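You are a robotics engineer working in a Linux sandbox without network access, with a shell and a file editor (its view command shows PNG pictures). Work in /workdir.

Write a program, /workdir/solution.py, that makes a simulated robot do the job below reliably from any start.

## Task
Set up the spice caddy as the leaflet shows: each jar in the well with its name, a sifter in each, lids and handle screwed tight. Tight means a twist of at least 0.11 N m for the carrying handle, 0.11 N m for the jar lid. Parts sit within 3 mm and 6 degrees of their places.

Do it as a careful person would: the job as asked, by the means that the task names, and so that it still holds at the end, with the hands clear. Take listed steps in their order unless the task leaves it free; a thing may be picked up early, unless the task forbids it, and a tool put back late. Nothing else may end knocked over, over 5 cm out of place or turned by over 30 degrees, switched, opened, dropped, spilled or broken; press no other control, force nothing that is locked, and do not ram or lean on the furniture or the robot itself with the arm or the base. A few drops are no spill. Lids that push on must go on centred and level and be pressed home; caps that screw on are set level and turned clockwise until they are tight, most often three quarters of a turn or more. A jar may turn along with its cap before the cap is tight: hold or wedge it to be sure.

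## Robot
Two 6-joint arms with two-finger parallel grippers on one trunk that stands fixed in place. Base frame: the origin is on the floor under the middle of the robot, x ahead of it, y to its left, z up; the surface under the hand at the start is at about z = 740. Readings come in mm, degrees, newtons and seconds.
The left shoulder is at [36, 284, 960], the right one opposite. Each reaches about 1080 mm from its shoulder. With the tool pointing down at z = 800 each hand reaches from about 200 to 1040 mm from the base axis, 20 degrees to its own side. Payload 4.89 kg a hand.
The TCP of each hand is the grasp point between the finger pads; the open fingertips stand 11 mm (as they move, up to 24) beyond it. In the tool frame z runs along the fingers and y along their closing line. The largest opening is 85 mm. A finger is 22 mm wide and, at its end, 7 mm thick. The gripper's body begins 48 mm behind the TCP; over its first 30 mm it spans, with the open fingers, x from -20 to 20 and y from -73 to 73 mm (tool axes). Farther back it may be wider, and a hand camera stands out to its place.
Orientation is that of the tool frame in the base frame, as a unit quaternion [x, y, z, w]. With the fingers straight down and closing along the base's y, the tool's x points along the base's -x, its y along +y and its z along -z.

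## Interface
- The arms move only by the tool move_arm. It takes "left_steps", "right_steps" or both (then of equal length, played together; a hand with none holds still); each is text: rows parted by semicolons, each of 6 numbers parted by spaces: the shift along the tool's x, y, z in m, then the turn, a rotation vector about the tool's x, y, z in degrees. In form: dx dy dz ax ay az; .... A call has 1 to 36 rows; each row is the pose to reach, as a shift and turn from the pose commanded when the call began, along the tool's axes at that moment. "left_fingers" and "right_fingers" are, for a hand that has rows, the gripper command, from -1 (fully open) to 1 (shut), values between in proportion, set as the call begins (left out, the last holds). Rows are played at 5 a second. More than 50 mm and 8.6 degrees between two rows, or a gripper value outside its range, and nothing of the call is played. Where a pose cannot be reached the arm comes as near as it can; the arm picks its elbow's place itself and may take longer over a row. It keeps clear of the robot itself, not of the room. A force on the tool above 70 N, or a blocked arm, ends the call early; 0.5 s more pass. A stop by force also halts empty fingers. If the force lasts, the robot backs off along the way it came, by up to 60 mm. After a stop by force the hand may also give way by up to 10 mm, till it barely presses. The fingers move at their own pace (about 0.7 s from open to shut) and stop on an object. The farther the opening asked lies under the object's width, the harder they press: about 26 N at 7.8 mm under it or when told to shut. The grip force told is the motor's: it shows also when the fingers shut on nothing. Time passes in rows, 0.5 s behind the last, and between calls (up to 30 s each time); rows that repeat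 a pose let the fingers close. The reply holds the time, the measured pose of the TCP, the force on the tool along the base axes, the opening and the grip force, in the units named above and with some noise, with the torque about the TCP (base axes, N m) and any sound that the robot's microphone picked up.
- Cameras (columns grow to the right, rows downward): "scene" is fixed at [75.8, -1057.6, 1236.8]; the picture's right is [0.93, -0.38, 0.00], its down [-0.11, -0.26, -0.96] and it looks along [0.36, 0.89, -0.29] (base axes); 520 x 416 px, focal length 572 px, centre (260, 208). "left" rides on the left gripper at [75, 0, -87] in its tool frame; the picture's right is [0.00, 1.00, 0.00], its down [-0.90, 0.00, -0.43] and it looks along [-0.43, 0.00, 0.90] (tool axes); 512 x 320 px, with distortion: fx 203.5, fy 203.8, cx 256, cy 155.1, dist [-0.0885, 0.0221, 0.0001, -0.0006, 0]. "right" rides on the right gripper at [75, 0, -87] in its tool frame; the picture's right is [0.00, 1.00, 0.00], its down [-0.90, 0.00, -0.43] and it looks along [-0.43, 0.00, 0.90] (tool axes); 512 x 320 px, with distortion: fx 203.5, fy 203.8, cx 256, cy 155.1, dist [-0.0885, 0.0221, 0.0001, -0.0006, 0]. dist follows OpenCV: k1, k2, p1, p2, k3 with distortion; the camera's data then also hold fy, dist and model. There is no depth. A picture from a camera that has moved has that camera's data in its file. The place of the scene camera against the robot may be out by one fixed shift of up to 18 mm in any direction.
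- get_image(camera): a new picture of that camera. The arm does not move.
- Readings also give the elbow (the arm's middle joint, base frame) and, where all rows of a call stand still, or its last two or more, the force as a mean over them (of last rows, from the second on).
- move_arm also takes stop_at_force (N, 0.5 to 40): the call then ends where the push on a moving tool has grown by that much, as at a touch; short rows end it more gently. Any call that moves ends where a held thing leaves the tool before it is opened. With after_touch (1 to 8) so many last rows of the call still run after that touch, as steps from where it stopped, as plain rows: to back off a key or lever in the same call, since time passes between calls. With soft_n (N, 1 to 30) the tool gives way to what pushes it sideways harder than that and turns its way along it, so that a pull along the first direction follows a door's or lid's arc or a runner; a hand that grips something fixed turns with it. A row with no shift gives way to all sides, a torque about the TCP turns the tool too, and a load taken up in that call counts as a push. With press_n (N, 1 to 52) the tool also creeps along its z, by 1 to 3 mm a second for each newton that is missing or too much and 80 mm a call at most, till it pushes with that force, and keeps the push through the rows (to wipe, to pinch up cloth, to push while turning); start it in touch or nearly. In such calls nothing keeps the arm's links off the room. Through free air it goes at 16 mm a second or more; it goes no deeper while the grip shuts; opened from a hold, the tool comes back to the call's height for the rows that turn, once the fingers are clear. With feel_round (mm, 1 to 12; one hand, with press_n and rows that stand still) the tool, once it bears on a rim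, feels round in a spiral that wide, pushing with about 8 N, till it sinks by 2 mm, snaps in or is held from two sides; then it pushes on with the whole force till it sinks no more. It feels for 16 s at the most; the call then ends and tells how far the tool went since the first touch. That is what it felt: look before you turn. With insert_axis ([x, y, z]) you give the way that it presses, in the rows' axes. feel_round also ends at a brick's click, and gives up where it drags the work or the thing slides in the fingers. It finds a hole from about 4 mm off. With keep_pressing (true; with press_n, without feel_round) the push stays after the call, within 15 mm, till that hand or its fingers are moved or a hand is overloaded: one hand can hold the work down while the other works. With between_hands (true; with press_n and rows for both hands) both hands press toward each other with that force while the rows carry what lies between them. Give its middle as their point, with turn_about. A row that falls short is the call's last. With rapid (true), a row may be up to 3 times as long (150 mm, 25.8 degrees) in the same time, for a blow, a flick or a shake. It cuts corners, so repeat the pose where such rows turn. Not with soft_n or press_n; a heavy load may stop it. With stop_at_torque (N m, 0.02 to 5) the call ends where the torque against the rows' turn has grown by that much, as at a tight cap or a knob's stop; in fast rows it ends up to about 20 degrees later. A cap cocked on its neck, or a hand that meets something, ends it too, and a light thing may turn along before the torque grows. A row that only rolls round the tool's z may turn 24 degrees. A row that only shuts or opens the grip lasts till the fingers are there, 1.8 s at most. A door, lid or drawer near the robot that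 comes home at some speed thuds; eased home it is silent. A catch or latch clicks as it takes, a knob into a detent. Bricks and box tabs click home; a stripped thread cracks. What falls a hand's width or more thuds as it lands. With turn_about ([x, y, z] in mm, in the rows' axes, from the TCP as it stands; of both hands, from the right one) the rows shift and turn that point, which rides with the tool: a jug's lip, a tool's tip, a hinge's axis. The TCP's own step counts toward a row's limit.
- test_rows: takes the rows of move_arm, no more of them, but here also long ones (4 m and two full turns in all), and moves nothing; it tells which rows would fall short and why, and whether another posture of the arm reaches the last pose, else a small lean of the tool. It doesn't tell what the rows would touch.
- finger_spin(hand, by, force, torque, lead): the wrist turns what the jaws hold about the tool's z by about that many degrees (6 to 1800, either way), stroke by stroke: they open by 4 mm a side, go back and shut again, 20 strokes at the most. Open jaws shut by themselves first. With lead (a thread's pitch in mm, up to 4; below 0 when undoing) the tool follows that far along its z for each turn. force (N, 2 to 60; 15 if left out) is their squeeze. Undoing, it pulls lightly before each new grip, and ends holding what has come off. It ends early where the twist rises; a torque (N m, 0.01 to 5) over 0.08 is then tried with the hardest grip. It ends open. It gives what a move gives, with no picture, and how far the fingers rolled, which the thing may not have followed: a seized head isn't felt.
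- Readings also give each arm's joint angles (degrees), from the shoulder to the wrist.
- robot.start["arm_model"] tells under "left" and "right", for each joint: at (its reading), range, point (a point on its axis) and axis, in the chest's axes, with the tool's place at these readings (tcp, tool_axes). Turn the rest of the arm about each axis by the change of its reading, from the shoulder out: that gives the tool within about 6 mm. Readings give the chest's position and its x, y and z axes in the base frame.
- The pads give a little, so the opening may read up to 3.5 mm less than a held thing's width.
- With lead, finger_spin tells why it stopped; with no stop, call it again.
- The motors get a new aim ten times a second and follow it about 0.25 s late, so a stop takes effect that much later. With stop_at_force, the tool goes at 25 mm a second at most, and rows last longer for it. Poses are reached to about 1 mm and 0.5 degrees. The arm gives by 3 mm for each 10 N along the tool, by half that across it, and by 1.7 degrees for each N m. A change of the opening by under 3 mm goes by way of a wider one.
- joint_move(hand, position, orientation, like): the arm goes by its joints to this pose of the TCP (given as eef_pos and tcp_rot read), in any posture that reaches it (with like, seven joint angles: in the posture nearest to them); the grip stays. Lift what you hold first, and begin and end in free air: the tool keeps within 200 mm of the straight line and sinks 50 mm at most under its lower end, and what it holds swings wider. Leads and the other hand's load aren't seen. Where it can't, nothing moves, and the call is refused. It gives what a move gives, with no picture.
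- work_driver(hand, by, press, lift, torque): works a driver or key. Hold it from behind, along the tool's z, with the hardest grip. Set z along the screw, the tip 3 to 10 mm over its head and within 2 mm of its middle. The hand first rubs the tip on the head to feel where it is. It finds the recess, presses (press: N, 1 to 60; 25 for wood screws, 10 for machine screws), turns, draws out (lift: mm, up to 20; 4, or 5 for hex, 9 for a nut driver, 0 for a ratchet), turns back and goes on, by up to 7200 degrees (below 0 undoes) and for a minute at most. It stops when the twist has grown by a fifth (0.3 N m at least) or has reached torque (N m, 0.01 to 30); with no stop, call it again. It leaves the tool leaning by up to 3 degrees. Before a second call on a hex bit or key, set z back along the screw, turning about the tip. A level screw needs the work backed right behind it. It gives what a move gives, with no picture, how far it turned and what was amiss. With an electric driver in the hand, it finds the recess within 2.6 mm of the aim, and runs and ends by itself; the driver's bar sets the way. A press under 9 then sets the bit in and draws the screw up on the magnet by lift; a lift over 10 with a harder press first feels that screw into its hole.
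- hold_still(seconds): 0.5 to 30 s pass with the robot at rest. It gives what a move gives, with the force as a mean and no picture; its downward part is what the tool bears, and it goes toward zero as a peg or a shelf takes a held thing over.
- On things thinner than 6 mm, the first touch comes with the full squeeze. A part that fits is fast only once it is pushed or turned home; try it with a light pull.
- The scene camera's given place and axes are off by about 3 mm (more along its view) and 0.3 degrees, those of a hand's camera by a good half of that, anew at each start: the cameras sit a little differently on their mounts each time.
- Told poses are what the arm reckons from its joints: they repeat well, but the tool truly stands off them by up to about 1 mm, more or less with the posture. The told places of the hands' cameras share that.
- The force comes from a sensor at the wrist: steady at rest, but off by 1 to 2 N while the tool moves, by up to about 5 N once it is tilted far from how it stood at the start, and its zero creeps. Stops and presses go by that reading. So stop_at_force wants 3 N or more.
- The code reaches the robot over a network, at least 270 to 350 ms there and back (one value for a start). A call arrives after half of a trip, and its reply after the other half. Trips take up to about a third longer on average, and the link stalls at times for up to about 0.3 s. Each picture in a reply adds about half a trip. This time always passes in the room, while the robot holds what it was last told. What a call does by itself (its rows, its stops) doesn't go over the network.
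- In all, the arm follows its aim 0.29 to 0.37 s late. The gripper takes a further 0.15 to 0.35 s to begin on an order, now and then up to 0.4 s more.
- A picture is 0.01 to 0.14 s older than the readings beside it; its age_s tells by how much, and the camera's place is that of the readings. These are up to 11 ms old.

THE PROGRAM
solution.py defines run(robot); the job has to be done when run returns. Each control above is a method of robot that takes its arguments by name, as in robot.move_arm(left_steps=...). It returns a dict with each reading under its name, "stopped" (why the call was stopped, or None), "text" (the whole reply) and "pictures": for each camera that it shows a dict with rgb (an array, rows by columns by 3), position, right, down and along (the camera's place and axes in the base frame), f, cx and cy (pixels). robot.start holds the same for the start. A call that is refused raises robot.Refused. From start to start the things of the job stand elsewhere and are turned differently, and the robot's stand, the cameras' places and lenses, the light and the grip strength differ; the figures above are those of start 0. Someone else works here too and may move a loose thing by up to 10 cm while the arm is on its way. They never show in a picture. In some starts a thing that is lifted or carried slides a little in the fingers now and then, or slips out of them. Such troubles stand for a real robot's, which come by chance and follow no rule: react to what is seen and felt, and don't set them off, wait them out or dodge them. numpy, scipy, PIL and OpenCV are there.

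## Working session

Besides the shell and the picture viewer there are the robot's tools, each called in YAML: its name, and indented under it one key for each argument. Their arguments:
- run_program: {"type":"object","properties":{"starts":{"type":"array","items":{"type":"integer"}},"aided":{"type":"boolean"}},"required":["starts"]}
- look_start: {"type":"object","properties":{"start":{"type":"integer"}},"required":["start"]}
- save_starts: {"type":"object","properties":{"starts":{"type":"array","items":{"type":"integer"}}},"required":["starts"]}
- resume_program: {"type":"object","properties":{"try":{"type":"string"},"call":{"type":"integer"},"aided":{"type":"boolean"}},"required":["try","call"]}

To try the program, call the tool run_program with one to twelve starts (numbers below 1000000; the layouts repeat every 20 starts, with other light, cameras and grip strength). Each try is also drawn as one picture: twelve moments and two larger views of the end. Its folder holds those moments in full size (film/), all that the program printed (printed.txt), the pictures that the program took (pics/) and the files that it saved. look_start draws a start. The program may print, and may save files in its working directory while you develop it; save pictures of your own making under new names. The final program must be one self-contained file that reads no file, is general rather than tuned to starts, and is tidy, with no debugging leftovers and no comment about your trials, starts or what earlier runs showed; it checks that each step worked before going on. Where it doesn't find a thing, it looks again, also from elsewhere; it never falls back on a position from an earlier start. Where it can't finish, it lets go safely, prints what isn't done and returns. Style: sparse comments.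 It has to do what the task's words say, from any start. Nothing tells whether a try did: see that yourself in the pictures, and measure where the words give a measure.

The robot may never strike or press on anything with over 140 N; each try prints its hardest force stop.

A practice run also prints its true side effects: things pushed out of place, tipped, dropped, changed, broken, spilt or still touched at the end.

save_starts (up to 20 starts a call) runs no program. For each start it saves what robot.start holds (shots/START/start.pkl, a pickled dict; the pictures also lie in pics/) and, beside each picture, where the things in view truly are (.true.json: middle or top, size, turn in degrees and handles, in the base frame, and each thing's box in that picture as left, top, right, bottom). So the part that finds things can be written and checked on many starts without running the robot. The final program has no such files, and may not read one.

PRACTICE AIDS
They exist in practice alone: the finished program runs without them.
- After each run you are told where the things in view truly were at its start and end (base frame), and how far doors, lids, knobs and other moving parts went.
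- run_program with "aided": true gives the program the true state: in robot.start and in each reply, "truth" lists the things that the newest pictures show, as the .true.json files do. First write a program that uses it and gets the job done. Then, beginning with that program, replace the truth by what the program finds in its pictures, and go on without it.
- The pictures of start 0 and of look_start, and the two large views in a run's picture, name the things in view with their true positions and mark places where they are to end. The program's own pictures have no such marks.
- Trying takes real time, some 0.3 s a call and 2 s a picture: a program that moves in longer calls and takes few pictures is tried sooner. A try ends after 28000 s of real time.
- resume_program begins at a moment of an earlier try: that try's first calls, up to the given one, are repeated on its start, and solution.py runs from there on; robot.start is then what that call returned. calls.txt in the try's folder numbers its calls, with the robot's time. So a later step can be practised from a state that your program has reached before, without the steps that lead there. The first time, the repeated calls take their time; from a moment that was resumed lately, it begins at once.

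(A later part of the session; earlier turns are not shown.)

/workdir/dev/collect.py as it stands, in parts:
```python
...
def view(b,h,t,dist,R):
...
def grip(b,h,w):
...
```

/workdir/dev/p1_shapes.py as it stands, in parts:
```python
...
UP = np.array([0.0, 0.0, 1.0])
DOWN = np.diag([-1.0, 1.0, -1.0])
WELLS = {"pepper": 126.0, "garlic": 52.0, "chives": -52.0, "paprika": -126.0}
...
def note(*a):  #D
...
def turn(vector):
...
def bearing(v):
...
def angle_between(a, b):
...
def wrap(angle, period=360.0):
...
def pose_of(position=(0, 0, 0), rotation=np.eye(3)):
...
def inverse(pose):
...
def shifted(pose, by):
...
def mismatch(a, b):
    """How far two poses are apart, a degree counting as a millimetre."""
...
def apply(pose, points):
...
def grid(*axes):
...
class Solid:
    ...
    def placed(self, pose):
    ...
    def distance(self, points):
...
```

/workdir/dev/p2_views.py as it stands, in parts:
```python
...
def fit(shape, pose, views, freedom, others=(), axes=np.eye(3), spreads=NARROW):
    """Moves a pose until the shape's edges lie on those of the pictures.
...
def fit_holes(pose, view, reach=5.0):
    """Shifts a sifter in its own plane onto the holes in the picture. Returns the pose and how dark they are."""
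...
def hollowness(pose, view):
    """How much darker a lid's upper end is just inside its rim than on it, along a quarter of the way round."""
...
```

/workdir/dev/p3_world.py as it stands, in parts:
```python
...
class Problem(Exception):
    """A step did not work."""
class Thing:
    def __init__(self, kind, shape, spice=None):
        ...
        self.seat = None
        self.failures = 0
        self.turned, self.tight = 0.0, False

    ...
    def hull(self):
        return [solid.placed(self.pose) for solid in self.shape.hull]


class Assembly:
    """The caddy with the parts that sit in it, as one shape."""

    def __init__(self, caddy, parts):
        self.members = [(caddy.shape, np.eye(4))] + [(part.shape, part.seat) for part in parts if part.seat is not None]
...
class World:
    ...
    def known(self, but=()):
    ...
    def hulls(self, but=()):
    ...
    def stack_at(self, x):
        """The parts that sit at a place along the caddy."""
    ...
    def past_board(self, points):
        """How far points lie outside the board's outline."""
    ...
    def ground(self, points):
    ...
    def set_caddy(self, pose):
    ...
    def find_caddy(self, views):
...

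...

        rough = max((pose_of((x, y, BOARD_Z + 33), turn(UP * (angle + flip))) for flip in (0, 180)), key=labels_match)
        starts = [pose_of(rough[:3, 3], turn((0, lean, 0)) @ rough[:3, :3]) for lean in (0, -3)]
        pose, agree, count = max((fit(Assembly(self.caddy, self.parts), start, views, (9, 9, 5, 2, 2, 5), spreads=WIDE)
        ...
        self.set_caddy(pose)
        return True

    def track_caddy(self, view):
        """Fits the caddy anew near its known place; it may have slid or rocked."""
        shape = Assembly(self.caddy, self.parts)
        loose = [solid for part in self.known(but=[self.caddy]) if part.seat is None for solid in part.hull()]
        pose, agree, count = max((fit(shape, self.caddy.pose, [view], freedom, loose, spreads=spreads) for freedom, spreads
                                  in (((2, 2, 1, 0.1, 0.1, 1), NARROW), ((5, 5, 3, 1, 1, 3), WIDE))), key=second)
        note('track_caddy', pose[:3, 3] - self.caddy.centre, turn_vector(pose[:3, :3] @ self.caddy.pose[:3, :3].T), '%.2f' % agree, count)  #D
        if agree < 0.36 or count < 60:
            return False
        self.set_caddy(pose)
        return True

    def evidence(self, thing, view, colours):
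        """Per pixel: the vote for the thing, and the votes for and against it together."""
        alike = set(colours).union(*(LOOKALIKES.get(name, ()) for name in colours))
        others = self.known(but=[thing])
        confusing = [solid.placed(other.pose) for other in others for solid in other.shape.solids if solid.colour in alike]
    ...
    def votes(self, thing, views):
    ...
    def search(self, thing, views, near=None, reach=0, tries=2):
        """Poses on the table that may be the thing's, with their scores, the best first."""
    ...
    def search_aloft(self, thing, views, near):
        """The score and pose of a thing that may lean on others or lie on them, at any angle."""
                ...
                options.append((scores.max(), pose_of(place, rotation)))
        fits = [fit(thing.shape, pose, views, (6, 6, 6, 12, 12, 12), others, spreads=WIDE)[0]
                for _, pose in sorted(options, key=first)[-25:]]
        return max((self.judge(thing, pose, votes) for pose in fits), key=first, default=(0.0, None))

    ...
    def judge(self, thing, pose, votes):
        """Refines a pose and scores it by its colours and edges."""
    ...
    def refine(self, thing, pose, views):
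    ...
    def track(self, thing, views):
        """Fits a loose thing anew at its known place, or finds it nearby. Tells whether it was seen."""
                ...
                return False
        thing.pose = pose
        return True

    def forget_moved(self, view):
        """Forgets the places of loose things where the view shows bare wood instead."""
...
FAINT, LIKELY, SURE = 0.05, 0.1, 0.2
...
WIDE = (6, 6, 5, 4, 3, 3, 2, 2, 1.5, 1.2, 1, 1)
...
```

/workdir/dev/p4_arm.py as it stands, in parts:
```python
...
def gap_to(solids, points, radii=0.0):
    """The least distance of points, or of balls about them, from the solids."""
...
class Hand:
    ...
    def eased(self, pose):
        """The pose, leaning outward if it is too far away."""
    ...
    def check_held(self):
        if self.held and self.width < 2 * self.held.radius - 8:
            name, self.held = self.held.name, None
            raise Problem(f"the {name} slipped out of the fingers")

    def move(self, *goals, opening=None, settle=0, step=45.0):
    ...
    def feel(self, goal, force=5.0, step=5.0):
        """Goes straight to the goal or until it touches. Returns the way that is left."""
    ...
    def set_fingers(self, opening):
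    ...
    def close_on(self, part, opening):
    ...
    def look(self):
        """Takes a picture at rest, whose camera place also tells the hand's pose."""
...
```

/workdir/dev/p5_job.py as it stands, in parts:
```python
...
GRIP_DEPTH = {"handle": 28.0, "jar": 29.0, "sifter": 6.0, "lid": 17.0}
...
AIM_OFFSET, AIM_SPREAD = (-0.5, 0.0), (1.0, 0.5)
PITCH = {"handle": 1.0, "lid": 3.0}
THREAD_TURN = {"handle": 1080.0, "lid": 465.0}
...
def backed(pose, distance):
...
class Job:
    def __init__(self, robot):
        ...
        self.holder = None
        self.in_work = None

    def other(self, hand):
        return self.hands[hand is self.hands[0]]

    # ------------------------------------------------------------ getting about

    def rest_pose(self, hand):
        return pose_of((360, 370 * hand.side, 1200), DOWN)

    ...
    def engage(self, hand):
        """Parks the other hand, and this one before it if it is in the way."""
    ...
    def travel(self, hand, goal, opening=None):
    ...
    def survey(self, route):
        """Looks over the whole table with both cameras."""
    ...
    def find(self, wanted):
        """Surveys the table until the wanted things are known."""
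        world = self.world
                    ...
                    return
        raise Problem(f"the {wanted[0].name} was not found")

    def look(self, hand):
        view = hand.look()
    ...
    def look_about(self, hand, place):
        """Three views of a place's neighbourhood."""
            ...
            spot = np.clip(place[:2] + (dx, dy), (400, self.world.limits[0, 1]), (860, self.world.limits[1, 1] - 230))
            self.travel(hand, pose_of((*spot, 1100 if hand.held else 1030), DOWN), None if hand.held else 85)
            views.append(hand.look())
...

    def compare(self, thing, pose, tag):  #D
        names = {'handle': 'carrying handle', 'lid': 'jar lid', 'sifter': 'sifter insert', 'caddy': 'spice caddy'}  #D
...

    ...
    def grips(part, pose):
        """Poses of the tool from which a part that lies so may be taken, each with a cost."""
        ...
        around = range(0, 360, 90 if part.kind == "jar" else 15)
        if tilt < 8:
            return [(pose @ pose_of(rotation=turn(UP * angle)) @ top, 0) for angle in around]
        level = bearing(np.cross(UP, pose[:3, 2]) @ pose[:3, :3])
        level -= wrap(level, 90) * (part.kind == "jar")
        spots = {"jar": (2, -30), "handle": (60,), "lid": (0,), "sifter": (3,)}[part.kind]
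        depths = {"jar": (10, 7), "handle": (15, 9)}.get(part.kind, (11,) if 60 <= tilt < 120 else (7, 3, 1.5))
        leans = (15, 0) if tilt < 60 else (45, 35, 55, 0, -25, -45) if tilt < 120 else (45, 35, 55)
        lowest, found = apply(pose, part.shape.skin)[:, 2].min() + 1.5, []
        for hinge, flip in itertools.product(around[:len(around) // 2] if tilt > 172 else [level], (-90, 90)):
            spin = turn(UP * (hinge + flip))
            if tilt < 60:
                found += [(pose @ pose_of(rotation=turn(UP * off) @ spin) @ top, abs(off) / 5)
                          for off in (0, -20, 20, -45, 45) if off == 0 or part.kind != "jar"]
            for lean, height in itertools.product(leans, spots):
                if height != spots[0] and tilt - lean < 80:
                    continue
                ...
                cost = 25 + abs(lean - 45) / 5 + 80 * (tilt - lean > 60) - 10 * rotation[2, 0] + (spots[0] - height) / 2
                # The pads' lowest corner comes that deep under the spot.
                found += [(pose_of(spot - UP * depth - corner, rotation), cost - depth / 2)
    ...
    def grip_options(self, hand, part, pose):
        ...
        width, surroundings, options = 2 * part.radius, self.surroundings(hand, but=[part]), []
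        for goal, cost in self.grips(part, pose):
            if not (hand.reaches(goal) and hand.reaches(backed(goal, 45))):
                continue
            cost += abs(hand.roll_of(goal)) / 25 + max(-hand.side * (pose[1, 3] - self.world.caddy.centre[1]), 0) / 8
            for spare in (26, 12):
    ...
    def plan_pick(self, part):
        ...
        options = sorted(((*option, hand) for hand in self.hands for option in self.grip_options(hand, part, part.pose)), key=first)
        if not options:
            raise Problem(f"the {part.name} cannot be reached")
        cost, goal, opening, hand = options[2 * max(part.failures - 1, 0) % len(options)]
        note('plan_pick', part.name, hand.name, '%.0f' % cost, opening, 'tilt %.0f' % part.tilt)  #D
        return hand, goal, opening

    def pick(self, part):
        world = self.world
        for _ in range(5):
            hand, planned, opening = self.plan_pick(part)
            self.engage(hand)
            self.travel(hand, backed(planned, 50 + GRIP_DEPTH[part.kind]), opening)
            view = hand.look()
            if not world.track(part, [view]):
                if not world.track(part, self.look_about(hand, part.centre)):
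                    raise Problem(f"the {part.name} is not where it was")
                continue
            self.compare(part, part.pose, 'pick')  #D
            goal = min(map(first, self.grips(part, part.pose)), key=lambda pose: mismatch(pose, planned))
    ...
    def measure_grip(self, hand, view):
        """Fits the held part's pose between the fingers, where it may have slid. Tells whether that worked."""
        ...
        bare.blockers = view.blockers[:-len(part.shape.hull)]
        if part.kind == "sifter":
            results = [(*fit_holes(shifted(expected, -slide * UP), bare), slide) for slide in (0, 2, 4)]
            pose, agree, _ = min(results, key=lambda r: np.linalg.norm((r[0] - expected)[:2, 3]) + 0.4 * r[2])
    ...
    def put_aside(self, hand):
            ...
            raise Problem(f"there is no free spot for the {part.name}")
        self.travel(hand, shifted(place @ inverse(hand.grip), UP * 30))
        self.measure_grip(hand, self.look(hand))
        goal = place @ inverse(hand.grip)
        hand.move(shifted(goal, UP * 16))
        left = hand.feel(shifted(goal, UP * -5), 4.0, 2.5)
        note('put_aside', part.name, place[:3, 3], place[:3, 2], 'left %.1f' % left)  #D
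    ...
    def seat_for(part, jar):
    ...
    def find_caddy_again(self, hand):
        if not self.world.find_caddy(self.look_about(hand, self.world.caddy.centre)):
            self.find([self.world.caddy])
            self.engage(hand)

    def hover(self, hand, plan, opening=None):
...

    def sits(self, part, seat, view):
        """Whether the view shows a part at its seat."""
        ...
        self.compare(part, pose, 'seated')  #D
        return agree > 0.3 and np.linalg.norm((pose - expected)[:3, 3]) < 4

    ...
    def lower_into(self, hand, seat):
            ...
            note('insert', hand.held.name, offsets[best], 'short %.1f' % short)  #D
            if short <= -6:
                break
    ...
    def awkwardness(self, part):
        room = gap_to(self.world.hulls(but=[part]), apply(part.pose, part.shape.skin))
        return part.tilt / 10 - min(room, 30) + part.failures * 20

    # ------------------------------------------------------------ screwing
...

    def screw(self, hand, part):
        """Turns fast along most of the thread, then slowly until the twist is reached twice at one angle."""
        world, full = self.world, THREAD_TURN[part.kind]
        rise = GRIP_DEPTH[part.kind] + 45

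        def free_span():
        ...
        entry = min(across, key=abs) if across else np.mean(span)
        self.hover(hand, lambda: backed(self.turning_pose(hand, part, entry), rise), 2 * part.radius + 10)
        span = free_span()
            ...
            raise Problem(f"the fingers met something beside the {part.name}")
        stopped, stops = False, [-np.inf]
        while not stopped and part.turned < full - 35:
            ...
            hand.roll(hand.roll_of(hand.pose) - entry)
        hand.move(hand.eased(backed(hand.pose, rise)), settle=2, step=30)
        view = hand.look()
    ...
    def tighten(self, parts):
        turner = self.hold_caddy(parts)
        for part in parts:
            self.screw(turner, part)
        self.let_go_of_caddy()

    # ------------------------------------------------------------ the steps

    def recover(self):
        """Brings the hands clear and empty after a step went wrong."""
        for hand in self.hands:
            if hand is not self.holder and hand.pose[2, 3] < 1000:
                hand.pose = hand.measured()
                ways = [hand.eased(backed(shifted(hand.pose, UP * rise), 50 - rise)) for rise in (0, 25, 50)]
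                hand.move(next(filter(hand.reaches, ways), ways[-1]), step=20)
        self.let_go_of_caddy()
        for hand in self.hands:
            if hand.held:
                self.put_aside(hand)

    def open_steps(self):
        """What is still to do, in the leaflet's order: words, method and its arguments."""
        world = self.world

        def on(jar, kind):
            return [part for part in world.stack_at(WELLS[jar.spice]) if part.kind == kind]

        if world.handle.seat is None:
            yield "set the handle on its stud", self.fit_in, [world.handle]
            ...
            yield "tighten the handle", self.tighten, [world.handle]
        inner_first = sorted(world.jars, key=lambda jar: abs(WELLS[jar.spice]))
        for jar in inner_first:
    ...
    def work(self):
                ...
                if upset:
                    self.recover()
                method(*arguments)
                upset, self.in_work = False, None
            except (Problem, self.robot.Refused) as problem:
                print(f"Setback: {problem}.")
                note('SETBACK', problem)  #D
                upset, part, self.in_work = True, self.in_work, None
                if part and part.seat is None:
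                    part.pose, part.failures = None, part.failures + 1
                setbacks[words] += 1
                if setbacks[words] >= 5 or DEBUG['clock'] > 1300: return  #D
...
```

```bash
cd /workdir/dev; cat p1_shapes.py; cat x_drop.py; cat ev2.py; cat exp.py; cat build.py
```

```text
"""Sets up the spice caddy in the leaflet's order: handle, jars, sifters, lids.

Lengths are in mm and angles in degrees. Poses are 4 x 4 matrices in the base frame.
"""
import collections
import copy
import functools
import itertools

import cv2
import numpy as np
from scipy.ndimage import gaussian_filter
from scipy.spatial.transform import Rotation

TABLE_Z = 740.0
BOARD_Z = 752.0
HANDS = ("left", "right")
UP = np.array([0.0, 0.0, 1.0])
DOWN = np.diag([-1.0, 1.0, -1.0])
WELLS = {"pepper": 126.0, "garlic": 52.0, "chives": -52.0, "paprika": -126.0}
LABELS = {"pepper": "blue", "garlic": "yellow", "chives": "green", "paprika": "red"}
CONTENTS = {"pepper": "dark", "garlic": "pale", "chives": "green", "paprika": "red"}
DEBUG = {'clock': 0, 'shots': [], 'truth': None, 'on': False}  #D
np.set_printoptions(suppress=True, precision=1, linewidth=200, floatmode='fixed')  #D
def note(*a):  #D
    if DEBUG['on']: print('%5.0f' % DEBUG['clock'], *a, file=open('log.txt', 'a'))  #D


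# ---------------------------------------------------------------- geometry

def unit(v):
    return v / (np.linalg.norm(v, axis=-1, keepdims=True) + 1e-12)


def turn(vector):
    return cv2.Rodrigues(np.radians(np.asarray(vector, float)))[0]


def turn_vector(matrix):
    return Rotation.from_matrix(matrix[:3, :3]).as_rotvec(degrees=True)


def heading(angle):
    return turn(UP * angle)[:, 0]


def bearing(v):
    return np.degrees(np.arctan2(v[1], v[0]))


def angle_between(a, b):
    return np.degrees(np.arccos(np.clip(unit(a) @ unit(b), -1, 1)))


def wrap(angle, period=360.0):
    return (angle + period / 2) % period - period / 2


def pose_of(position=(0, 0, 0), rotation=np.eye(3)):
    pose = np.eye(4)
    pose[:3, :3], pose[:3, 3] = rotation, position
    return pose


def inverse(pose):
    return pose_of(-pose[:3, 3] @ pose[:3, :3], pose[:3, :3].T)


def shifted(pose, by):
    return pose_of(pose[:3, 3] + by, pose[:3, :3])


def mismatch(a, b):
    """How far two poses are apart, a degree counting as a millimetre."""
    return np.linalg.norm(a[:3, 3] - b[:3, 3]) + np.linalg.norm(turn_vector(a[:3, :3].T @ b[:3, :3]))


def apply(pose, points):
    return np.asarray(points) @ pose[:3, :3].T + pose[:3, 3]


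def grid(*axes):
    return np.stack(np.meshgrid(*axes, indexing="ij"), -1).reshape(-1, len(axes)).astype(float)


def orientations(step, spin_step):
    """Rotations that point z everywhere, each spun about it through a quarter turn."""
    return [turn(UP * angle) @ turn((0, tilt, 0)) @ turn(UP * spin) for tilt in np.linspace(0, 180, 180 // step + 1)
            for angle in np.linspace(0, 360, int(360 / step * np.sin(np.radians(tilt))) + 1, endpoint=False)
            for spin in range(0, 90, spin_step)]


def first(entry):
    return entry[0]


def second(entry):
    return entry[1]


class Solid:
    """A box, or a cylinder about its z axis."""

    def __init__(self, pose, half, is_round=False, colour=None):
        self.pose, self.half = pose, np.asarray(half, float)
        self.is_round, self.colour = is_round, colour

    def placed(self, pose):
        return Solid(pose @ self.pose, self.half, self.is_round, self.colour)

    def local(self, points):
        return (points - self.pose[:3, 3]) @ self.pose[:3, :3]

    def surface(self, step):
        counts = np.ceil(2 * self.half / step).astype(int) + 1
        points = grid(*(np.linspace(-1, 1, count) for count in counts))
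        points = points[np.abs(points).max(1) > 0.999]
        if self.is_round:
            points[:, :2] = unit(points[:, :2]) * np.abs(points[:, :2]).max(1, keepdims=True)
        return apply(self.pose, points * self.half)

    def distance(self, points):
        p = np.abs(self.local(points))
        if self.is_round:
            over = np.stack([np.hypot(p[:, 0], p[:, 1]), p[:, 2]], 1) - self.half[1:]
        else:
            over = p - self.half
        return np.linalg.norm(np.maximum(over, 0), axis=1) + np.minimum(over.max(1), 0)

    def entry(self, eye, points, grow=0.0):
        """The share of the way from eye to each point at which the solid is met, else inf."""
        start, half = self.local(eye), self.half + grow
        way = self.local(points) - start + 1e-9
        a, b = (-half - start) / way, (half - start) / way
        near, far = np.minimum(a, b).max(1), np.maximum(a, b).min(1)
        if self.is_round:
            square = (way[:, :2] ** 2).sum(1)
            middle = -(way[:, :2] @ start[:2]) / square
            spread = middle ** 2 - (start[:2] @ start[:2] - half[0] ** 2) / square
            spread = np.sqrt(np.maximum(spread, 0))
            near, far = np.maximum(near, middle - spread), np.minimum(far, middle + spread)
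        return np.where((near < far) & (far > 0), near, np.inf)


def box(x, y, z, colour=None):
    low, high = np.sort([x, y, z]).T
    return Solid(pose_of((low + high) / 2), (high - low) / 2, False, colour)


def cylinder(radius, z0, z1, colour=None):
    return Solid(pose_of(UP * (z0 + z1) / 2), (radius, radius, abs(z1 - z0) / 2), True, colour)


def link(a, b, width, thickness):
    """A bar between two (y, z) points."""
    a, b = np.r_[0.0, a], np.r_[0.0, b]
    axis = unit(b - a)
    rotation = np.stack([[1, 0, 0], np.cross(axis, [1, 0, 0]), axis], 1)
    half = (width / 2, thickness / 2, (np.linalg.norm(b - a) + thickness) / 2)
    return Solid(pose_of((a + b) / 2, rotation), half)


def hidden(solids, eye, points, grow):
    covered = np.zeros(len(points), bool)
    for solid in solids:
        covered |= solid.entry(eye, points, grow) < 1
    return covered


# ---------------------------------------------------------------- shapes
# An edge is a row of: point, tangent, direction toward its lighter side (zero if unknown).

def line(a, b, lighter=(0, 0, 0), step=3.0):
    a, b = np.asarray(a, float), np.asarray(b, float)
    count = max(int(np.linalg.norm(b - a) / step), 2)
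    points = np.linspace(a, b, count + 1)[1:-1]
    return np.hstack([points, np.tile(np.r_[unit(b - a), lighter], (len(points), 1))])


def loop(corners, step=3.0):
    return np.vstack([line(a, b, step=step) for a, b in zip(corners, np.roll(corners, 1, 0))])


def rectangle(x, y, z, half_x, half_y, step=3.0):
    signs = ((1, 1), (1, -1), (-1, -1), (-1, 1))
    return loop([(x + i * half_x, y + j * half_y, z) for i, j in signs], step)


def circle(radius, z, lighter=0, centre=(0, 0), count=40):
    angles = np.linspace(0, 2 * np.pi, count, endpoint=False)
    out = np.stack([np.cos(angles), np.sin(angles), 0 * angles], 1)
    return np.hstack([out * radius + (*centre, z), np.cross(UP, out), out * lighter])


def turned(edges, angle):
    return (edges.reshape(-1, 3) @ turn(UP * angle).T).reshape(edges.shape)


class Shape:
    """solids are what is seen, hull is what is touched. tone: the outside is lighter (1) or darker (-1)."""

    def __init__(self, solids, edges, hull=None, tone=0):
        self.solids, self.hull = solids, hull or solids
        self.edges, self.tone = np.vstack(edges), tone
        self.colours = tuple(sorted({solid.colour for solid in solids if solid.colour}))

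    def skin(self):
        return np.vstack([solid.surface(8) for solid in self.hull])

    def outline(self, eye):
        """The edges that show from a place in the shape's own frame."""
        edges = [self.edges]
        reach = np.hypot(eye[0], eye[1])
        for solid in self.solids:
            radius, _, half = solid.half
            if solid.is_round and reach > 1.3 * radius:
                for side in (-1, 1):
                    out = heading(bearing(eye) + side * np.degrees(np.arccos(radius / reach)))
                    middle = solid.pose[:3, 3] + out * radius
                    edges.append(line(middle - UP * half, middle + UP * half, out * self.tone))
        edges = np.vstack(edges)
        return edges[~hidden(self.solids, eye, edges[:, :3], -0.15)]


class HandleShape(Shape):
    KNOB = np.array([(8, 45), (16, 51), (16, 71.3), (12.7, 75)])

    def __init__(self):
        solids = [cylinder(16, 51, 71, "bamboo"), cylinder(6, -61, 45), cylinder(10, -75, -61)]
        edges = [circle(10, -75, count=24), circle(10, -61, count=24)]
        super().__init__(solids, edges, [cylinder(16, 45, 75)] + solids[1:])

    def outline(self, eye):
        """Adds the outline of the knob, which is turned from a profile of radii and heights."""
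        sight = unit(UP * 60 - eye)
        side = unit(np.cross(sight, UP + 1e-6))
        out = circle(1, 0, count=48)[:, :2] @ [side, np.cross(sight, side)]
        for _ in range(3):
            ring = self.KNOB[(np.column_stack([np.hypot(*out.T[:2]), out[:, 2]]) @ self.KNOB.T).argmax(1)]
            points = ring[:, :1] * unit(out * (1, 1, 0)) + ring[:, 1:] * UP
            sight = unit(points - eye)
            out = unit(out - sight * (out * sight).sum(1, keepdims=True))
        rest = super().outline(eye)
        rest = rest[~hidden([cylinder(14.5, 48, 74)], eye, rest[:, :3], 0)]
        return np.vstack([rest, np.hstack([points, np.cross(sight, out), 0 * out])])


def caddy_shape():
    """Its origin is the middle of the top face."""
    edges = [rectangle(0, 0, -1.5, 161.65, 39.65, 4)]
    solids = [box((-161.6, 161.6), (-39.6, 39.6), (-35, -1.5), "bamboo")]
    for spice, x in WELLS.items():
        edges.append(rectangle(x, 0, 0, 22.5, 22.5, 4))
        if LABELS[spice] != "yellow":
            edges.append(rectangle(x, -31.35, 0.4, 25.85, 5.15, 2.5))
        solids.append(box((x - 26, x + 26), (-37, -26), (-1, 0.3), LABELS[spice]))
        solids.append(box((x - 26, x + 26), (-39.7, -39), (-28.5, -6.5), LABELS[spice]))
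    return Shape(solids, edges, [box((-162, 162), (-40, 40), (-35, 0)), cylinder(3, 0, 12)])


def jar_shape(spice):
    solids = [box((-20, 20), (-20, 20), (-47, 26), CONTENTS[spice]), cylinder(14, 26, 33, CONTENTS[spice])]
    edges = [circle(18.2, 50, -1), circle(15, 50, 1), circle(18.2, 34, -1, count=24), circle(15, 34.3, 1, count=24)]
    side = np.vstack([loop([(22, -19, -15.2), (22, 19, -15.2), (22, 19, 19.5), (22, -19, 19.5)]),
                      line((20, -18, -47), (20, 18, -47)), line((20, -18, 26), (20, 18, 26)),
                      line((19.9, 19.9, -47), (19.9, 19.9, -15), step=6)])
    for angle in (0, 90, 180, 270):
        label = box((21, 22), (-19, 19), (-15.5, 18.5), LABELS[spice])
        solids.append(label.placed(pose_of(rotation=turn(UP * angle))))
        edges.append(turned(side, angle))
    return Shape(solids, edges, [box((-22, 22), (-22, 22), (-50, 32)), cylinder(18.2, 32, 50)])


def sifter_shape():
    edges = [circle(17.5, 7, -1), circle(17.5, -1, -1), circle(14.25, -7, -1, count=20)]
    return Shape([cylinder(17.5, -1, 7, "white"), cylinder(14.25, -7, -1, "white")], edges, tone=-1)


def lid_shape():
    return Shape([cylinder(22, -12, 12, "dark")], [circle(22, 12), circle(22, -12)])


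def board_shape():
    return Shape([box((-140, 140), (-360, 360), (-12, 0))], [rectangle(0, 0, -0.5, 140, 360, 6)])


def tip_depth(width):
    """How far the fingertips stand beyond the TCP at an opening."""
    return np.sqrt(57.15 ** 2 - (width / 2 - 5) ** 2) - 32.3


def pad_shape():
    """The outline of the open pads as the hand's camera sees it."""
    tip, edges = tip_depth(85), []
    for s in (-1, 1):
        edges += [line((10, 42.5 * s, tip - 2.7), (10, 49.5 * s, tip - 2.7), UP, 0.8)[1:-1],
                  line((8, 42.5 * s, tip), (-8, 42.5 * s, tip), (0, -s, 0), 2),
                  line((-11, 42.5 * s, tip - 5), (-11, 42.5 * s, tip - 37.5), (0, -s, 0), 2)]
    return Shape([], edges)


@functools.lru_cache(None)
def gripper_solids(width):
    half, tip = width / 2, tip_depth(width)
    swing = 41.1 - np.degrees(np.arcsin((half - 5) / 57.15))
    elbow = np.array([30.6, -83.1]) + (turn(UP * swing) @ [31.5, -4.1, 0])[:2]
    knuckle, heel = (half + 7.7, tip - 44.3), (half + 25.6, tip - 50.8)
    solids = [box((-20, 20), (-40, 40), (-100, -68)), box((-38, 38), (-36, 36), (-100, -80)),
              cylinder(40, -190, -100), box((-55, -28), (-20, 20), (-120, -83))]
    for s in (-1, 1):
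        solids += [box((-11, 11), (half * s, (half + 7) * s), (tip - 37.5, tip)),
                   box((-8, 8), ((half + 7) * s, (half + 14) * s), (tip - 44, tip - 6))]
        for a, b, size in (((12.7, -76.6), knuckle, 39), (knuckle, heel, 27), (heel, elbow, 27), (elbow, (30.6, -83.1), 27)):
            solids.append(link((a[0] * s, a[1]), (b[0] * s, b[1]), size, 12))
    return solids
NM={'handle':'carrying handle','lid':'jar lid','sifter':'sifter insert'}
def run(robot):
    import pickle
    DEBUG['on']=True
    job=Job(robot);w=job.world;rng=np.random.default_rng(int(abs(robot.start['left_eef_pos'][0])*10)+int(robot.start['pictures']['left']['rgb'].sum()%1000))
    cases=[];gone=[]
    def drop(choices,jar):
        for _ in range(4):
            part=min((p for p in choices if p.seat is None and p.pose is not None and p not in gone),key=job.awkwardness)
            hand=job.pick(part)
            if angle_between(hand.grip[:3,2],-UP)<5: break
            job.put_aside(hand)
        lookout = UP * (WAY_IN[part.kind] + {"handle": 25, "jar": 25, "sifter": 45, "lid": 78}[part.kind])
        goal=w.caddy.pose @ shifted(job.plan_place(hand, job.seat_for(part, jar)), lookout) @ inverse(hand.grip)
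        stops=job.route(hand,goal)
        poses=[p for a,b in zip((hand.pose,*stops),stops) for p in hand.line_to(a,b,25)]
        k=int(rng.choice([0,0,0,1,2,3,4,6]));poses=poses[:max(len(poses)-k,1)]
        hand.move(*poses)
        hand.held=None;hand.set_fingers(85);gone.append(part)
        at=hand.pose[:3,3].copy();n0=len(DEBUG['shots']);t=None
        def truth():
            for s in DEBUG['shots'][n0:][::-1]:
                for t in s['truth'] or []:
                    if t['name']==NM.get(part.name,part.name) and not any(p.name==part.name and np.linalg.norm(p.centre-t['centre'])<12 for p in w.known()): return t
        job.look_about(hand,at);t=truth()
        if t and np.linalg.norm((at-t['centre'])[:2])>70: job.look_about(hand,np.array(t['centre']));t=truth()
        note('DROP',part.name,k,'from',apply(inverse(w.caddy.pose),at),'to',t and apply(inverse(w.caddy.pose),t['centre']),t and (t['centre'],t['tilt']))
        cases.append(dict(part=w.parts.index(part),at=at,shots=(n0,len(DEBUG['shots'])),truth=t,caddy=w.caddy.pose,state=[(p.pose,p.seat) for p in w.parts]))
        if t: part.pose=pose_of(t['centre'],turn(UP*t['yaw'])@turn((0,t['tilt'],0)))
    def attempt(f,*a):
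        for _ in range(2):
            try: job.in_work=None;return f(*a)
            except (Problem,ValueError,TypeError) as e:
                note('SETBACK',e)
                try: job.recover()
                except Problem as e: note('SETBACK2',e)
    try:
        job.find([w.handle])
        jars=sorted(w.jars,key=lambda j:abs(WELLS[j.spice]))
        mode=rng.random()
        if mode<.15:
            attempt(drop,[w.handle],None)
        else:
            attempt(job.fit_in,[w.handle]);attempt(job.tighten,[w.handle])
        if mode<.33:
            for j in jars[::-1]: attempt(drop,[j],j)
        else:
            for j in jars: attempt(job.fit_in,[j],j)
            has=[]
            for i in rng.permutation(4)[:2]: attempt(job.fit_in,w.sifters,jars[i]);has.append(jars[i])
            for j in jars:
                if j not in has: attempt(drop,w.sifters,j)
            for j in has*2: attempt(drop,w.lids,j)
        job.survey(SURVEYS[0])
    finally:
        pickle.dump(DEBUG['shots'],open('shots.pkl','wb'));pickle.dump(cases,open('cases.pkl','wb'))
from dbg import *
import time
sel=[a for a in sys.argv[1:] if a[0].isdigit()];p3_world.VERBOSE='v' in sys.argv
ims=[]
for n,w,p,V,t in pickle.load(open('/tmp/cases.pkl','rb')):
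    if sel and n not in sel: continue
    c=np.array(t['centre']);V=V[-3:]
    w.find_caddy(V) if np.linalg.norm((c-w.caddy.centre)[:2])<150 and 'c' in sys.argv else 0
    t0=time.time();a=(w.search(p,V,c+[20,10,0],160,3) or [(0,None)])[0];t1=time.time();b=w.search_aloft(p,V,c+[20,10,0])
    f=lambda r:'%.2f e%3.0f t%3.0f'%(r[0],np.linalg.norm(r[1][:3,3]-c),angle_between(r[1][:3,2],UP)) if r[1] is not None else '-'
    print(n,p.name,'z%d t%d'%(c[2],t['tilt']),'|',f(a),'|',f(b),'%.0fs'%(time.time()-t1),flush=True)
    if sel: ims+=[crop(v,[(p.shape,b[1])] if b[1] is not None else [],c,50,3,txt=n) for v in V]
if ims: sheet(ims,6)
"""python3 exp.py file.py : solution.py = debug build with run replaced by the file's"""
import sys,subprocess
subprocess.run(['python3','build.py'],cwd='/workdir/dev')
s=open('/workdir/solution.py').read()
open('/workdir/solution.py','w').write(s[:s.index('def run(robot)')]+open(sys.argv[1]).read())
import sys,re
final='final' in sys.argv
out=''
for f in ('p1_shapes','p2_views','p3_world','p4_arm','p5_job'):
    for l in open(f'/workdir/dev/{f}.py'):
        if l.startswith('from p') or (final and l.rstrip().endswith('#D')): continue
        out+=l
out=re.sub(r'\n{4,}','\n\n\n',out); out=re.sub(r'\n\n\n(    )',r'\n\n\1',out)
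open('/workdir/solution.py','w').write(out); compile(out,'s','exec'); print(out.count('\n'),'lines')
```

```bash
cd /workdir/dev; cp -r /workdir/dev /workdir/dev_bak3; cat ed.py; cat > /tmp/e1.py <<'EOF'
import sys; sys.path.insert(0,"/workdir/dev")
from ed import *
W='/workdir/dev/p3_world.py';J='/workdir/dev/p5_job.py';A='/workdir/dev/p4_arm.py';S='/workdir/dev/p1_shapes.py'
import os; os.chdir('/workdir/dev')
def rep(f,a,b):
    s=open(f).read(); assert s.count(a)==1,(f,a,s.count(a)); open(f,'w').write(s.replace(a,b))
def btw(f,a,b,new):
    s=open(f).read(); i=s.index(a); j=s.index(b,i); open(f,'w').write(s[:i]+new+s[j:])
rep(S,'WELLS = {','FLIP = np.diag([-1.0, 1.0, -1.0, 1.0])\nWELLS = {')
rep(W,'        self.failures = 0\n','        self.failures, self.fell_at = 0, None\n')
rep(W,'''        return [solid.placed(self.pose) for solid in self.shape.hull]
''','''        return [solid.placed(self.pose) for solid in self.shape.hull]

    def move_to(self, pose):
        """Takes a newly seen pose. The two ends of a lid or sifter look alike, so these keep their known sense."""
        reversed_ = self.pose is not None and self.kind in ("lid", "sifter") and pose[:3, 2] @ self.axis < -0.5
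        self.pose = pose @ FLIP if reversed_ else pose
''')
rep(W,'for lean in (0, -3)]','for lean in (0, -3, -12)]')
rep(W,'def track_caddy(self, view):','def track_caddy(self, *views):')
rep(W,'fit(shape, self.caddy.pose, [view], freedom','fit(shape, self.caddy.pose, views, freedom')
rep(W,'''        fits = [fit(thing.shape, pose, views, (6, 6, 6, 12, 12, 12), others, spreads=WIDE)[0]
                for _, pose in sorted(options, key=first)[-25:]]
''','''        poses = [pose for _, pose in sorted(options, key=first, reverse=True)]
        fits = [fit(thing.shape, pose, views, (6, 6, 6, 12, 12, 12), others, spreads=WIDE)[0]
                for pose in poses[:22] + [pose for pose in poses[22:] if pose[2, 2] > 0.8][:18]]
''')
rep(W,'''        thing.pose = pose
        return True

    def forget_moved''','''        thing.move_to(pose)
        return True

    def locate(self, thing, views, near):
        """Looks for a loose thing near a place, however it lies."""
        found = self.search(thing, views, near, 200, 3) + [(LIKELY, None)]
        if thing.pose is not None:
            found.append(self.judge(thing, thing.pose, self.votes(thing, views)))
        score, pose = max(found, key=first)
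        aloft_score, aloft_pose = self.search_aloft(thing, views, near)
        note('locate', thing.name, '%.2f %.2f' % (score, aloft_score), *(p is not None and p[:3, 2:].T.ravel() for p in (pose, aloft_pose)))  #D
        if aloft_score > max(score + 0.06, SURE):
            pose = aloft_pose
        if pose is None:
            thing.pose = None
        else:
            thing.move_to(pose @ FLIP if thing.kind in ("lid", "sifter") and pose[2, 2] < -0.3 else pose)

    def check_side(self, part, view):
        """Notices a lid or sifter that lies upside down."""
        if part.kind in ("lid", "sifter") and part.tilt < 60 and angle_between(part.axis, view.eye - part.centre) < 55:
            note('side', part.name, '%.2f' % (hollowness(part.pose, view) if part.kind == 'lid' else fit_holes(part.pose, view, 2)[1]))  #D
            if hollowness(part.pose, view) > 0.32 if part.kind == "lid" else fit_holes(part.pose, view, 2)[1] < 0.16:
                part.pose = self.refine(part, part.pose @ FLIP, [view])[0]

    def steady_place(self):
        """A pose close by for a caddy that could tip far over the board's edge, else None."""
        corners, wells = grid((-162, 162), (-40, 40), [-35]), grid(list(WELLS.values()), [0], [-35])
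        loose = self.hulls(but=[self.caddy, self.handle])

        def steady(pose):
            return self.past_board(apply(pose, wells)).max() < -15 or self.past_board(apply(pose, corners)).min() > 4

        if steady(self.caddy.pose) or self.past_board(apply(self.caddy.pose, corners)).max() > 95:
            return None
        steps, yaw = np.arange(-40, 41, 5), bearing(self.caddy.pose[:3, 0])
        places = [self.caddy.centre + step for step in grid(steps, steps, [0]) if np.linalg.norm(step) < 41]
        poses = [pose_of((*place[:2], self.ground(place) + 35), turn(UP * (yaw + angle)))
                 for place in places for angle in (0, -8, 8, -16, 16)]
        return next((pose for pose in sorted(filter(steady, poses), key=lambda pose: mismatch(pose, self.caddy.pose))
                     if all(solid.distance(apply(pose, self.caddy.shape.skin)).min() > 15 for solid in loose)), None)

    def forget_moved''')
rep(A,'''            name, self.held = self.held.name, None
            raise Problem(f"the {name} slipped out of the fingers")''','''            part, self.held = self.held, None
            part.fell_at = self.pose[:3, 3]
            raise Problem(f"the {part.name} slipped out of the fingers")''')

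# job
rep(J,'''        self.in_work = None

    def other(self, hand):
        return self.hands[hand is self.hands[0]]
''','''        self.in_work = None
        self.stand_checked = False

    def other(self, hand):
        return self.hands[hand is self.hands[0]]

    def nearer_hand(self, place):
        return min(self.hands, key=lambda hand: np.linalg.norm(hand.base - place))
''')
rep(J,'"""Surveys the table until the wanted things are known."""','"""Surveys the table. Tells whether any of the wanted things was seen."""')
rep(J,'''                    return
        raise Problem(f"the {wanted[0].name} was not found")
''','''                    return True
        if world.caddy.pose is None:
            raise Problem("the caddy was not found")
        return False

    def find_part(self, choices):
        """Finds one of the parts: on the table, or else on or against some other thing."""
        if self.find(choices):
            return
        world, searched = self.world, []
        loose = [thing.centre for thing in world.known(but=[world.caddy]) if thing.seat is None]
        for place in [*apply(world.caddy.pose, grid((-80, 80), [0], [0])), *loose]:
            if all(np.linalg.norm(place - earlier) > 100 for earlier in searched):
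                searched.append(place)
                if self.inspect(choices[0], place):
                    return
        raise Problem(f"the {choices[0].name} was not found")
''')
btw(J,'''            self.travel(hand, pose_of((*spot, 1100 if hand.held else 1030), DOWN)''','''    def compare(''','''            spots = np.linspace(spot, (500, 300 * hand.side), 40)
            poses = (hand.eased(pose_of((*spot, 1100 if hand.held else 1030), DOWN)) for spot in spots)
            self.travel(hand, next(filter(hand.reaches, poses)), None if hand.held else 85)
            views.append(hand.look())
        return views

    def inspect(self, part, place):
        """Looks closely for a part near a place; it may also have dropped into a seat. Tells whether it was found."""
        world, hand = self.world, self.nearer_hand(place)
        self.engage(hand)
        views = self.look_about(hand, place)
        if np.linalg.norm((place - world.caddy.centre)[:2]) < 190 and (world.track_caddy(*views) or world.find_caddy(views)):
            for seat in (self.seat_for(part, jar) for jar in world.jars):
                vacant = all(other.kind != part.kind for other in world.stack_at(seat[0, 3]))
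                if vacant and sum(self.sits(part, seat, view, PLAINLY_SEEN[part.kind]) for view in views) >= 2:
                    part.pose = world.caddy.pose @ seat
                    return True
        world.locate(part, views, place)
        if part.pose is not None: self.compare(part, part.pose, 'inspect')  #D
        return part.pose is not None

''')
rep(J,'PITCH = {','PLAINLY_SEEN = {"handle": 0.38, "jar": 0.42, "sifter": 0.3, "lid": 0.5}\nLAST_RESORT = 200.0\nPITCH = {')
btw(J,'''        if tilt < 8:
            return [(pose @''','''            for lean, height in itertools.product(leans, spots):''','''        level = bearing(np.cross(UP, pose[:3, 2]) @ pose[:3, :3])
        level -= wrap(level, 90) * (part.kind == "jar")
        spots = {"jar": (2, -30), "handle": (60,), "lid": (0,), "sifter": (3,)}[part.kind]
        depths = {"jar": (10, 7), "handle": (15, 9)}.get(part.kind, (11,) if 60 <= tilt < 120 else (7, 3, 1.5))
        leans = (25,) if tilt < 8 else (15, 0) if tilt < 60 else (45, 35, 55, 0, -25, -45) if tilt < 120 else (45, 35, 55)
        lowest = apply(pose, part.shape.skin)[:, 2].min() + 1.5
        found = [(pose @ pose_of(rotation=turn(UP * angle)) @ top, 0) for angle in around if tilt < 8]
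        for hinge, flip in itertools.product([level] if 8 <= tilt <= 172 else around, (-90, 90)):
            spin = turn(UP * (hinge + flip))
            if 8 <= tilt < 60:
                found += [(pose @ pose_of(rotation=turn(UP * off) @ spin) @ top, abs(off) / 5)
                          for off in (0, -20, 20, -45, 45) if off == 0 or part.kind != "jar"]
''')
rep(J,'''                # The pads' lowest corner''','''                cost += LAST_RESORT * (tilt < 8)
                # The pads' lowest corner''')
rep(J,'''        for goal, cost in self.grips(part, pose):
''','''        for goal, cost in self.grips(part, pose):
            if options and cost > LAST_RESORT:
                break
''')
rep(J,'''        if not options:
            raise Problem(f"the {part.name} cannot be reached")
''','''        if not options:
            self.make_room(part)
            raise Problem(f"the {part.name} could not be reached")
''')
rep(J,'''    def pick(self, part):
        world = self.world
        for _ in range(5):''','''    def make_room(self, part):
        """Puts the loose neighbour aside that stands closest to the part in work."""
        world, skin = self.world, apply(part.pose, part.shape.skin)
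        neighbours = [(gap_to(other.hull(), skin), other) for other in world.known(but=[world.caddy, part]) if other.seat is None]
        gap, neighbour = min(neighbours, key=first, default=(np.inf, None))
        if part is self.in_work and gap < 55:
            self.put_aside(self.pick(neighbour))

    def pick(self, part):
        world = self.world
        for _ in range(6):''')
rep(J,'''                if not world.track(part, self.look_about(hand, part.centre)):
                    raise Problem(f"the {part.name} is not where it was")
                continue
''','''                if not self.inspect(part, part.centre):
                    raise Problem(f"the {part.name} is not where it was")
                continue
            world.check_side(part, view)
''')
rep(J,'''        if part.kind == "sifter":
            results = [(*fit_holes''','''        if part.kind == "sifter" and angle_between(hand.grip[:3, 2], -UP) < 10:
            results = [(*fit_holes''')
rep(J,'''        self.travel(hand, shifted(place @ inverse(hand.grip), UP * 30))
        self.measure_grip(hand, self.look(hand))
        goal = place @ inverse(hand.grip)
        hand.move(shifted(goal, UP * 16))
''','''        self.travel(hand, shifted(place @ inverse(hand.grip), UP * 35))
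        measured = self.measure_grip(hand, self.look(hand))
        goal = place @ inverse(hand.grip)
        hand.move(shifted(goal, UP * (16 if measured else 34)))
''')
rep(J,'''            self.find([self.world.caddy])
''','''            if not self.find([self.world.caddy]):
                raise Problem("the caddy was not found")
''')
rep(J,'def sits(self, part, seat, view):','def sits(self, part, seat, view, least_agreement=0.3):')
rep(J,'return agree > 0.3 and np.linalg.norm((pose - expected)','return agree > least_agreement and np.linalg.norm((pose - expected)')
rep(J,'            if short <= -6:','            if short < -5:')
rep(J,'''        for _ in range(5):
            loose = [part for part in choices if part.seat is None]
            if all(part.pose is None for part in loose):
                self.find(loose)''','''        for _ in range(6):
            loose = [part for part in choices if part.seat is None]
            if all(part.pose is None for part in loose):
                self.find_part(loose)''')
rep(J,'''        return part.tilt / 10 - min(room, 30) + part.failures * 20
''','''        on_caddy = (np.abs(apply(inverse(self.world.caddy.pose), part.centre)[:2]) < (165, 45)).all()
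        return part.tilt / 10 - min(room, 30) + part.failures * 20 - 500 * on_caddy
''')
rep(J,'''        for part in parts:
            self.screw(turner, part)
        self.let_go_of_caddy()
''','''        for part in parts:
            self.in_work = part
            self.screw(turner, part)
        self.let_go_of_caddy()

    def steady_caddy(self):
        """Lifts the caddy a little way by its handle if it stands where it could tip over."""
        self.stand_checked = True
        world, handle, place = self.world, self.world.handle, self.world.steady_place()
        if place is None:
            return
        note('steady', place[:3, 3] - world.caddy.centre, bearing(place[:3, 0]) - bearing(world.caddy.pose[:3, 0]))  #D
        hand, opening = self.nearer_hand(handle.centre), 2 * handle.radius + 16
        roll = max(range(-90, 91, 10), key=lambda roll: abs(self.turning_pose(hand, handle, roll)[:3, 0] @ place[:3, 1]))
        self.engage(hand)
        self.reach_round(hand, handle, roll, opening)
        hand.close_on(handle, opening)
        goal = place @ inverse(world.caddy.pose) @ hand.pose
        try:
            hand.move(shifted(hand.pose, UP * 18), shifted(goal, UP * 18), step=8)
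            hand.feel(shifted(goal, UP * -2), 6.0, 3.0)
            world.set_caddy(place)
        finally:
            hand.set_fingers(opening)
        self.hover(hand, lambda: backed(self.turning_pose(hand, handle, roll), GRIP_DEPTH["handle"] + 45))
''')
rep(J,'''    def screw(self, hand, part):''','''    def reach_round(self, hand, part, roll, opening):
        """Brings the open fingers down round a seated part."""
        self.hover(hand, lambda: backed(self.turning_pose(hand, part, roll), GRIP_DEPTH[part.kind] + 45), opening)
        goal = self.turning_pose(hand, part, roll)
        hand.move(backed(goal, GRIP_DEPTH[part.kind] + 5))
        if hand.feel(goal, 6.0) > 2.5:
            raise Problem(f"the fingers met something beside the {part.name}")

    def screw(self, hand, part):''')
btw(J,'''        self.hover(hand, lambda: backed(self.turning_pose(hand, part, entry), rise)''','''        stopped, stops = False''','''        self.reach_round(hand, part, entry, 2 * part.radius + 10)
        span = free_span()
        note('screw', part.name, hand.name, span[0], span[-1])  #D
''')
rep(J,'''        rise = GRIP_DEPTH[part.kind] + 45
''','')
rep(J,'backed(hand.pose, rise)), settle=2','backed(hand.pose, GRIP_DEPTH[part.kind] + 45)), settle=2')
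rep(J,'''    def open_steps(self):''','''    def look_again(self):
        """Finds out what became of the part in work. After several failures it is left to a new survey."""
        part, self.in_work = self.in_work, None
        if part and not part.turned:
            place, part.fell_at = part.fell_at if part.pose is None else part.centre, None
            part.seat, part.failures = None, part.failures + 1
            if place is None or part.failures % 3 == 0:
                part.pose = None
            else:
                self.inspect(part, place)

    def open_steps(self):''')
rep(J,'''        inner_first = sorted(''','''        if world.handle.tight and not self.stand_checked:
            yield "stand the caddy firmly", self.steady_caddy
        inner_first = sorted(''')
rep(J,'''                    self.recover()
                method''','''                    self.recover()
                    self.look_again()
                    upset = False
                    continue
                method''')
rep(J,'                upset, self.in_work = False, None\n','                self.in_work = None\n')
btw(J,'''                upset, part, self.in_work = True''','''                setbacks[words] += 1''','                upset = True\n')
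EOF
python3 /tmp/e1.py && python3 build.py && grep -n "def work" -A32 p5_job.py; (time python3 ev2.py) 2>&1 | tail -60
```

```text
def sub(f, a, b, n=1):
    s=open('/workdir/dev/'+f).read()
    assert s.count(a)>=1, (f, a[:60])
    assert n!=1 or s.count(a)==1, ('multi', f, a[:60])
    open('/workdir/dev/'+f,'w').write(s.replace(a,b))
def between(f, a, b, new):
    """replace from the start of a up to (not including) b"""
    s=open('/workdir/dev/'+f).read()
    assert s.count(a)==1, (f,a,s.count(a))
    i=s.index(a); j=s.index(b,i+1) if b else len(s)
    open('/workdir/dev/'+f,'w').write(s[:i]+new+s[j:])
1922 lines
744:    def work(self):
745-        setbacks, upset = collections.Counter(), False
746-        while step := next(self.open_steps(), None):
747-            words, method, *arguments = step
748-            note('STEP', words)  #D
749-            try:
750-                if upset:
751-                    self.recover()
752-                    self.look_again()
753-                    upset = False
754-                    continue
755-                method(*arguments)
756-                self.in_work = None
757-            except (Problem, self.robot.Refused) as problem:
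758-                print(f"Setback: {problem}.")
759-                note('SETBACK', problem)  #D
760-                upset = True
761-                setbacks[words] += 1
762-                if setbacks[words] >= 5 or DEBUG['clock'] > 1300: return  #D
763-                if setbacks[words] >= 10:
764-                    return
765-
766-    def withdraw(self):
767-        for action in (self.recover, *(functools.partial(self.park, hand) for hand in self.hands)):
768-            try:
769-                action()
770-            except (Problem, self.robot.Refused) as problem:
771-                print(f"Setback: {problem}.")
772-
773-
774-def run(robot):
775-    DEBUG['on'] = True  #D
776-    import atexit, pickle  #D
0.0 handle z863 t0 | 0.00 e 39 t  0 | 0.39 e  1 t  0 7s
0.1 paprika jar z812 t0 | 0.00 e 39 t 90 | 0.44 e  1 t  1 8s
0.2 pepper jar z812 t0 | 0.00 e 12 t  0 | 0.38 e  2 t  0 7s
0.3 chives jar z824 t11 | 0.00 e 22 t  0 | 0.00 e 43 t 92 1s
1.0 sifter z747 t0 | 0.55 e  2 t  0 | 0.56 e  2 t  3 3s
1.1 sifter z759 t0 | 0.59 e  1 t  0 | 0.59 e  2 t  8 3s
1.2 lid z764 t0 | 0.40 e  2 t  0 | 0.41 e  2 t180 3s
1.3 lid z764 t0 | 0.40 e  2 t  0 | 0.40 e  2 t  1 3s
1.4 lid z865 t0 | -0.00 e133 t  0 | 0.00 e114 t 84 1s
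1.5 lid z873 t26 | -0.00 e110 t  0 | 0.33 e  1 t155 3s
12.0 sifter z747 t180 | 0.60 e  1 t  0 | 0.62 e  4 t  8 3s
12.1 lid z752 t180 | 0.46 e  1 t  0 | 0.39 e  9 t 15 3s
12.2 lid z764 t0 | 0.46 e  1 t  0 | 0.45 e  3 t  2 3s
12.3 lid z862 t3 | 0.00 e109 t  0 | 0.16 e  4 t 54 2s
12.4 lid z788 t0 | 0.00 e 26 t  0 | 0.38 e  1 t  1 2s
14.0 sifter z747 t0 | 0.56 e  2 t  0 | 0.58 e  3 t  8 2s
14.1 sifter z768 t3 | 0.00 e 39 t 90 | -0.00 e  4 t 40 0s
14.2 lid z752 t0 | 0.38 e  3 t  0 | 0.32 e  6 t 12 2s
14.3 lid z797 t33 | 0.02 e 66 t 90 | 0.31 e  8 t 32 0s
14.4 lid z764 t0 | 0.41 e  2 t  0 | 0.41 e  3 t180 3s
14.5 lid z752 t180 | 0.22 e  5 t  2 | 0.28 e  3 t 14 3s
15.0 paprika jar z774 t90 | 0.15 e  1 t 90 | 0.16 e  1 t 90 5s
15.1 pepper jar z804 t6 | 0.00 e 43 t 90 | 0.19 e 11 t 97 5s
15.2 chives jar z811 t4 | 0.00 e 41 t 90 | 0.11 e  8 t 93 5s
15.3 garlic jar z807 t6 | - | 0.00 e 55 t161 8s
16.0 sifter z747 t0 | 0.47 e  0 t  0 | 0.49 e  2 t  6 2s
16.1 sifter z747 t0 | 0.59 e  1 t  0 | 0.60 e  2 t  9 2s
16.2 lid z861 t120 | -0.00 e102 t  0 | 0.48 e  1 t118 2s
16.3 lid z864 t95 | -0.00 e 99 t 18 | 0.28 e 47 t104 1s
16.4 lid z762 t90 | - | 0.00 e204 t 40 3s
17.0 sifter z759 t0 | 0.62 e  1 t  0 | 0.63 e  1 t  6 3s
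17.1 lid z752 t180 | 0.15 e  1 t  0 | 0.22 e 11 t  7 3s
17.2 lid z752 t180 | 0.21 e  0 t  0 | 0.25 e  9 t  6 2s
17.3 lid z752 t180 | 0.22 e  0 t  0 | 0.30 e  9 t 14 2s
17.4 lid z752 t180 | 0.20 e  1 t  0 | 0.21 e  7 t  5 3s
2.0 sifter z759 t180 | 0.48 e  3 t  0 | 0.53 e  5 t  6 3s
2.1 sifter z766 t40 | 0.33 e  7 t  0 | 0.40 e  2 t 38 3s
2.2 lid z752 t180 | 0.45 e  2 t  0 | 0.39 e  5 t  7 3s
2.3 lid z763 t144 | 0.28 e 12 t  0 | 0.44 e  2 t140 2s
2.4 lid z752 t180 | 0.35 e  2 t  0 | 0.40 e 10 t 10 2s
3.0 paprika jar z812 t1 | 0.00 e 38 t 90 | - 0s
3.1 pepper jar z802 t3 | 0.00 e 12 t  0 | 0.38 e  1 t  3 3s
3.2 chives jar z822 t12 | 0.00 e 49 t 90 | 0.13 e 33 t101 3s
3.3 garlic jar z806 t3 | - | 0.00 e 44 t 11 3s
4.0 handle z778 t109 | 0.00 e 24 t 89 | 0.38 e  1 t109 4s
4.1 paprika jar z831 t17 | 0.00 e 57 t 90 | 0.06 e 52 t 95 1s
4.2 pepper jar z807 t3 | -0.00 e 46 t 89 | 0.42 e  2 t  2 4s
4.3 chives jar z837 t3 | 0.00 e 67 t 90 | 0.06 e 53 t106 1s
4.4 garlic jar z815 t76 | -0.00 e 76 t  0 | -0.00 e132 t129 4s
7.0 paprika jar z774 t90 | 0.14 e  0 t 90 | 0.06 e 15 t 90 4s
7.1 pepper jar z781 t120 | 0.05 e 21 t 90 | 0.23 e  1 t121 5s
7.2 chives jar z824 t17 | 0.00 e 23 t  0 | - 0s
8.0 sifter z747 t0 | 0.43 e  5 t 18 | 0.46 e  3 t  3 2s

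real	3m9.493s
user	3m6.787s
sys	0m3.146s
```

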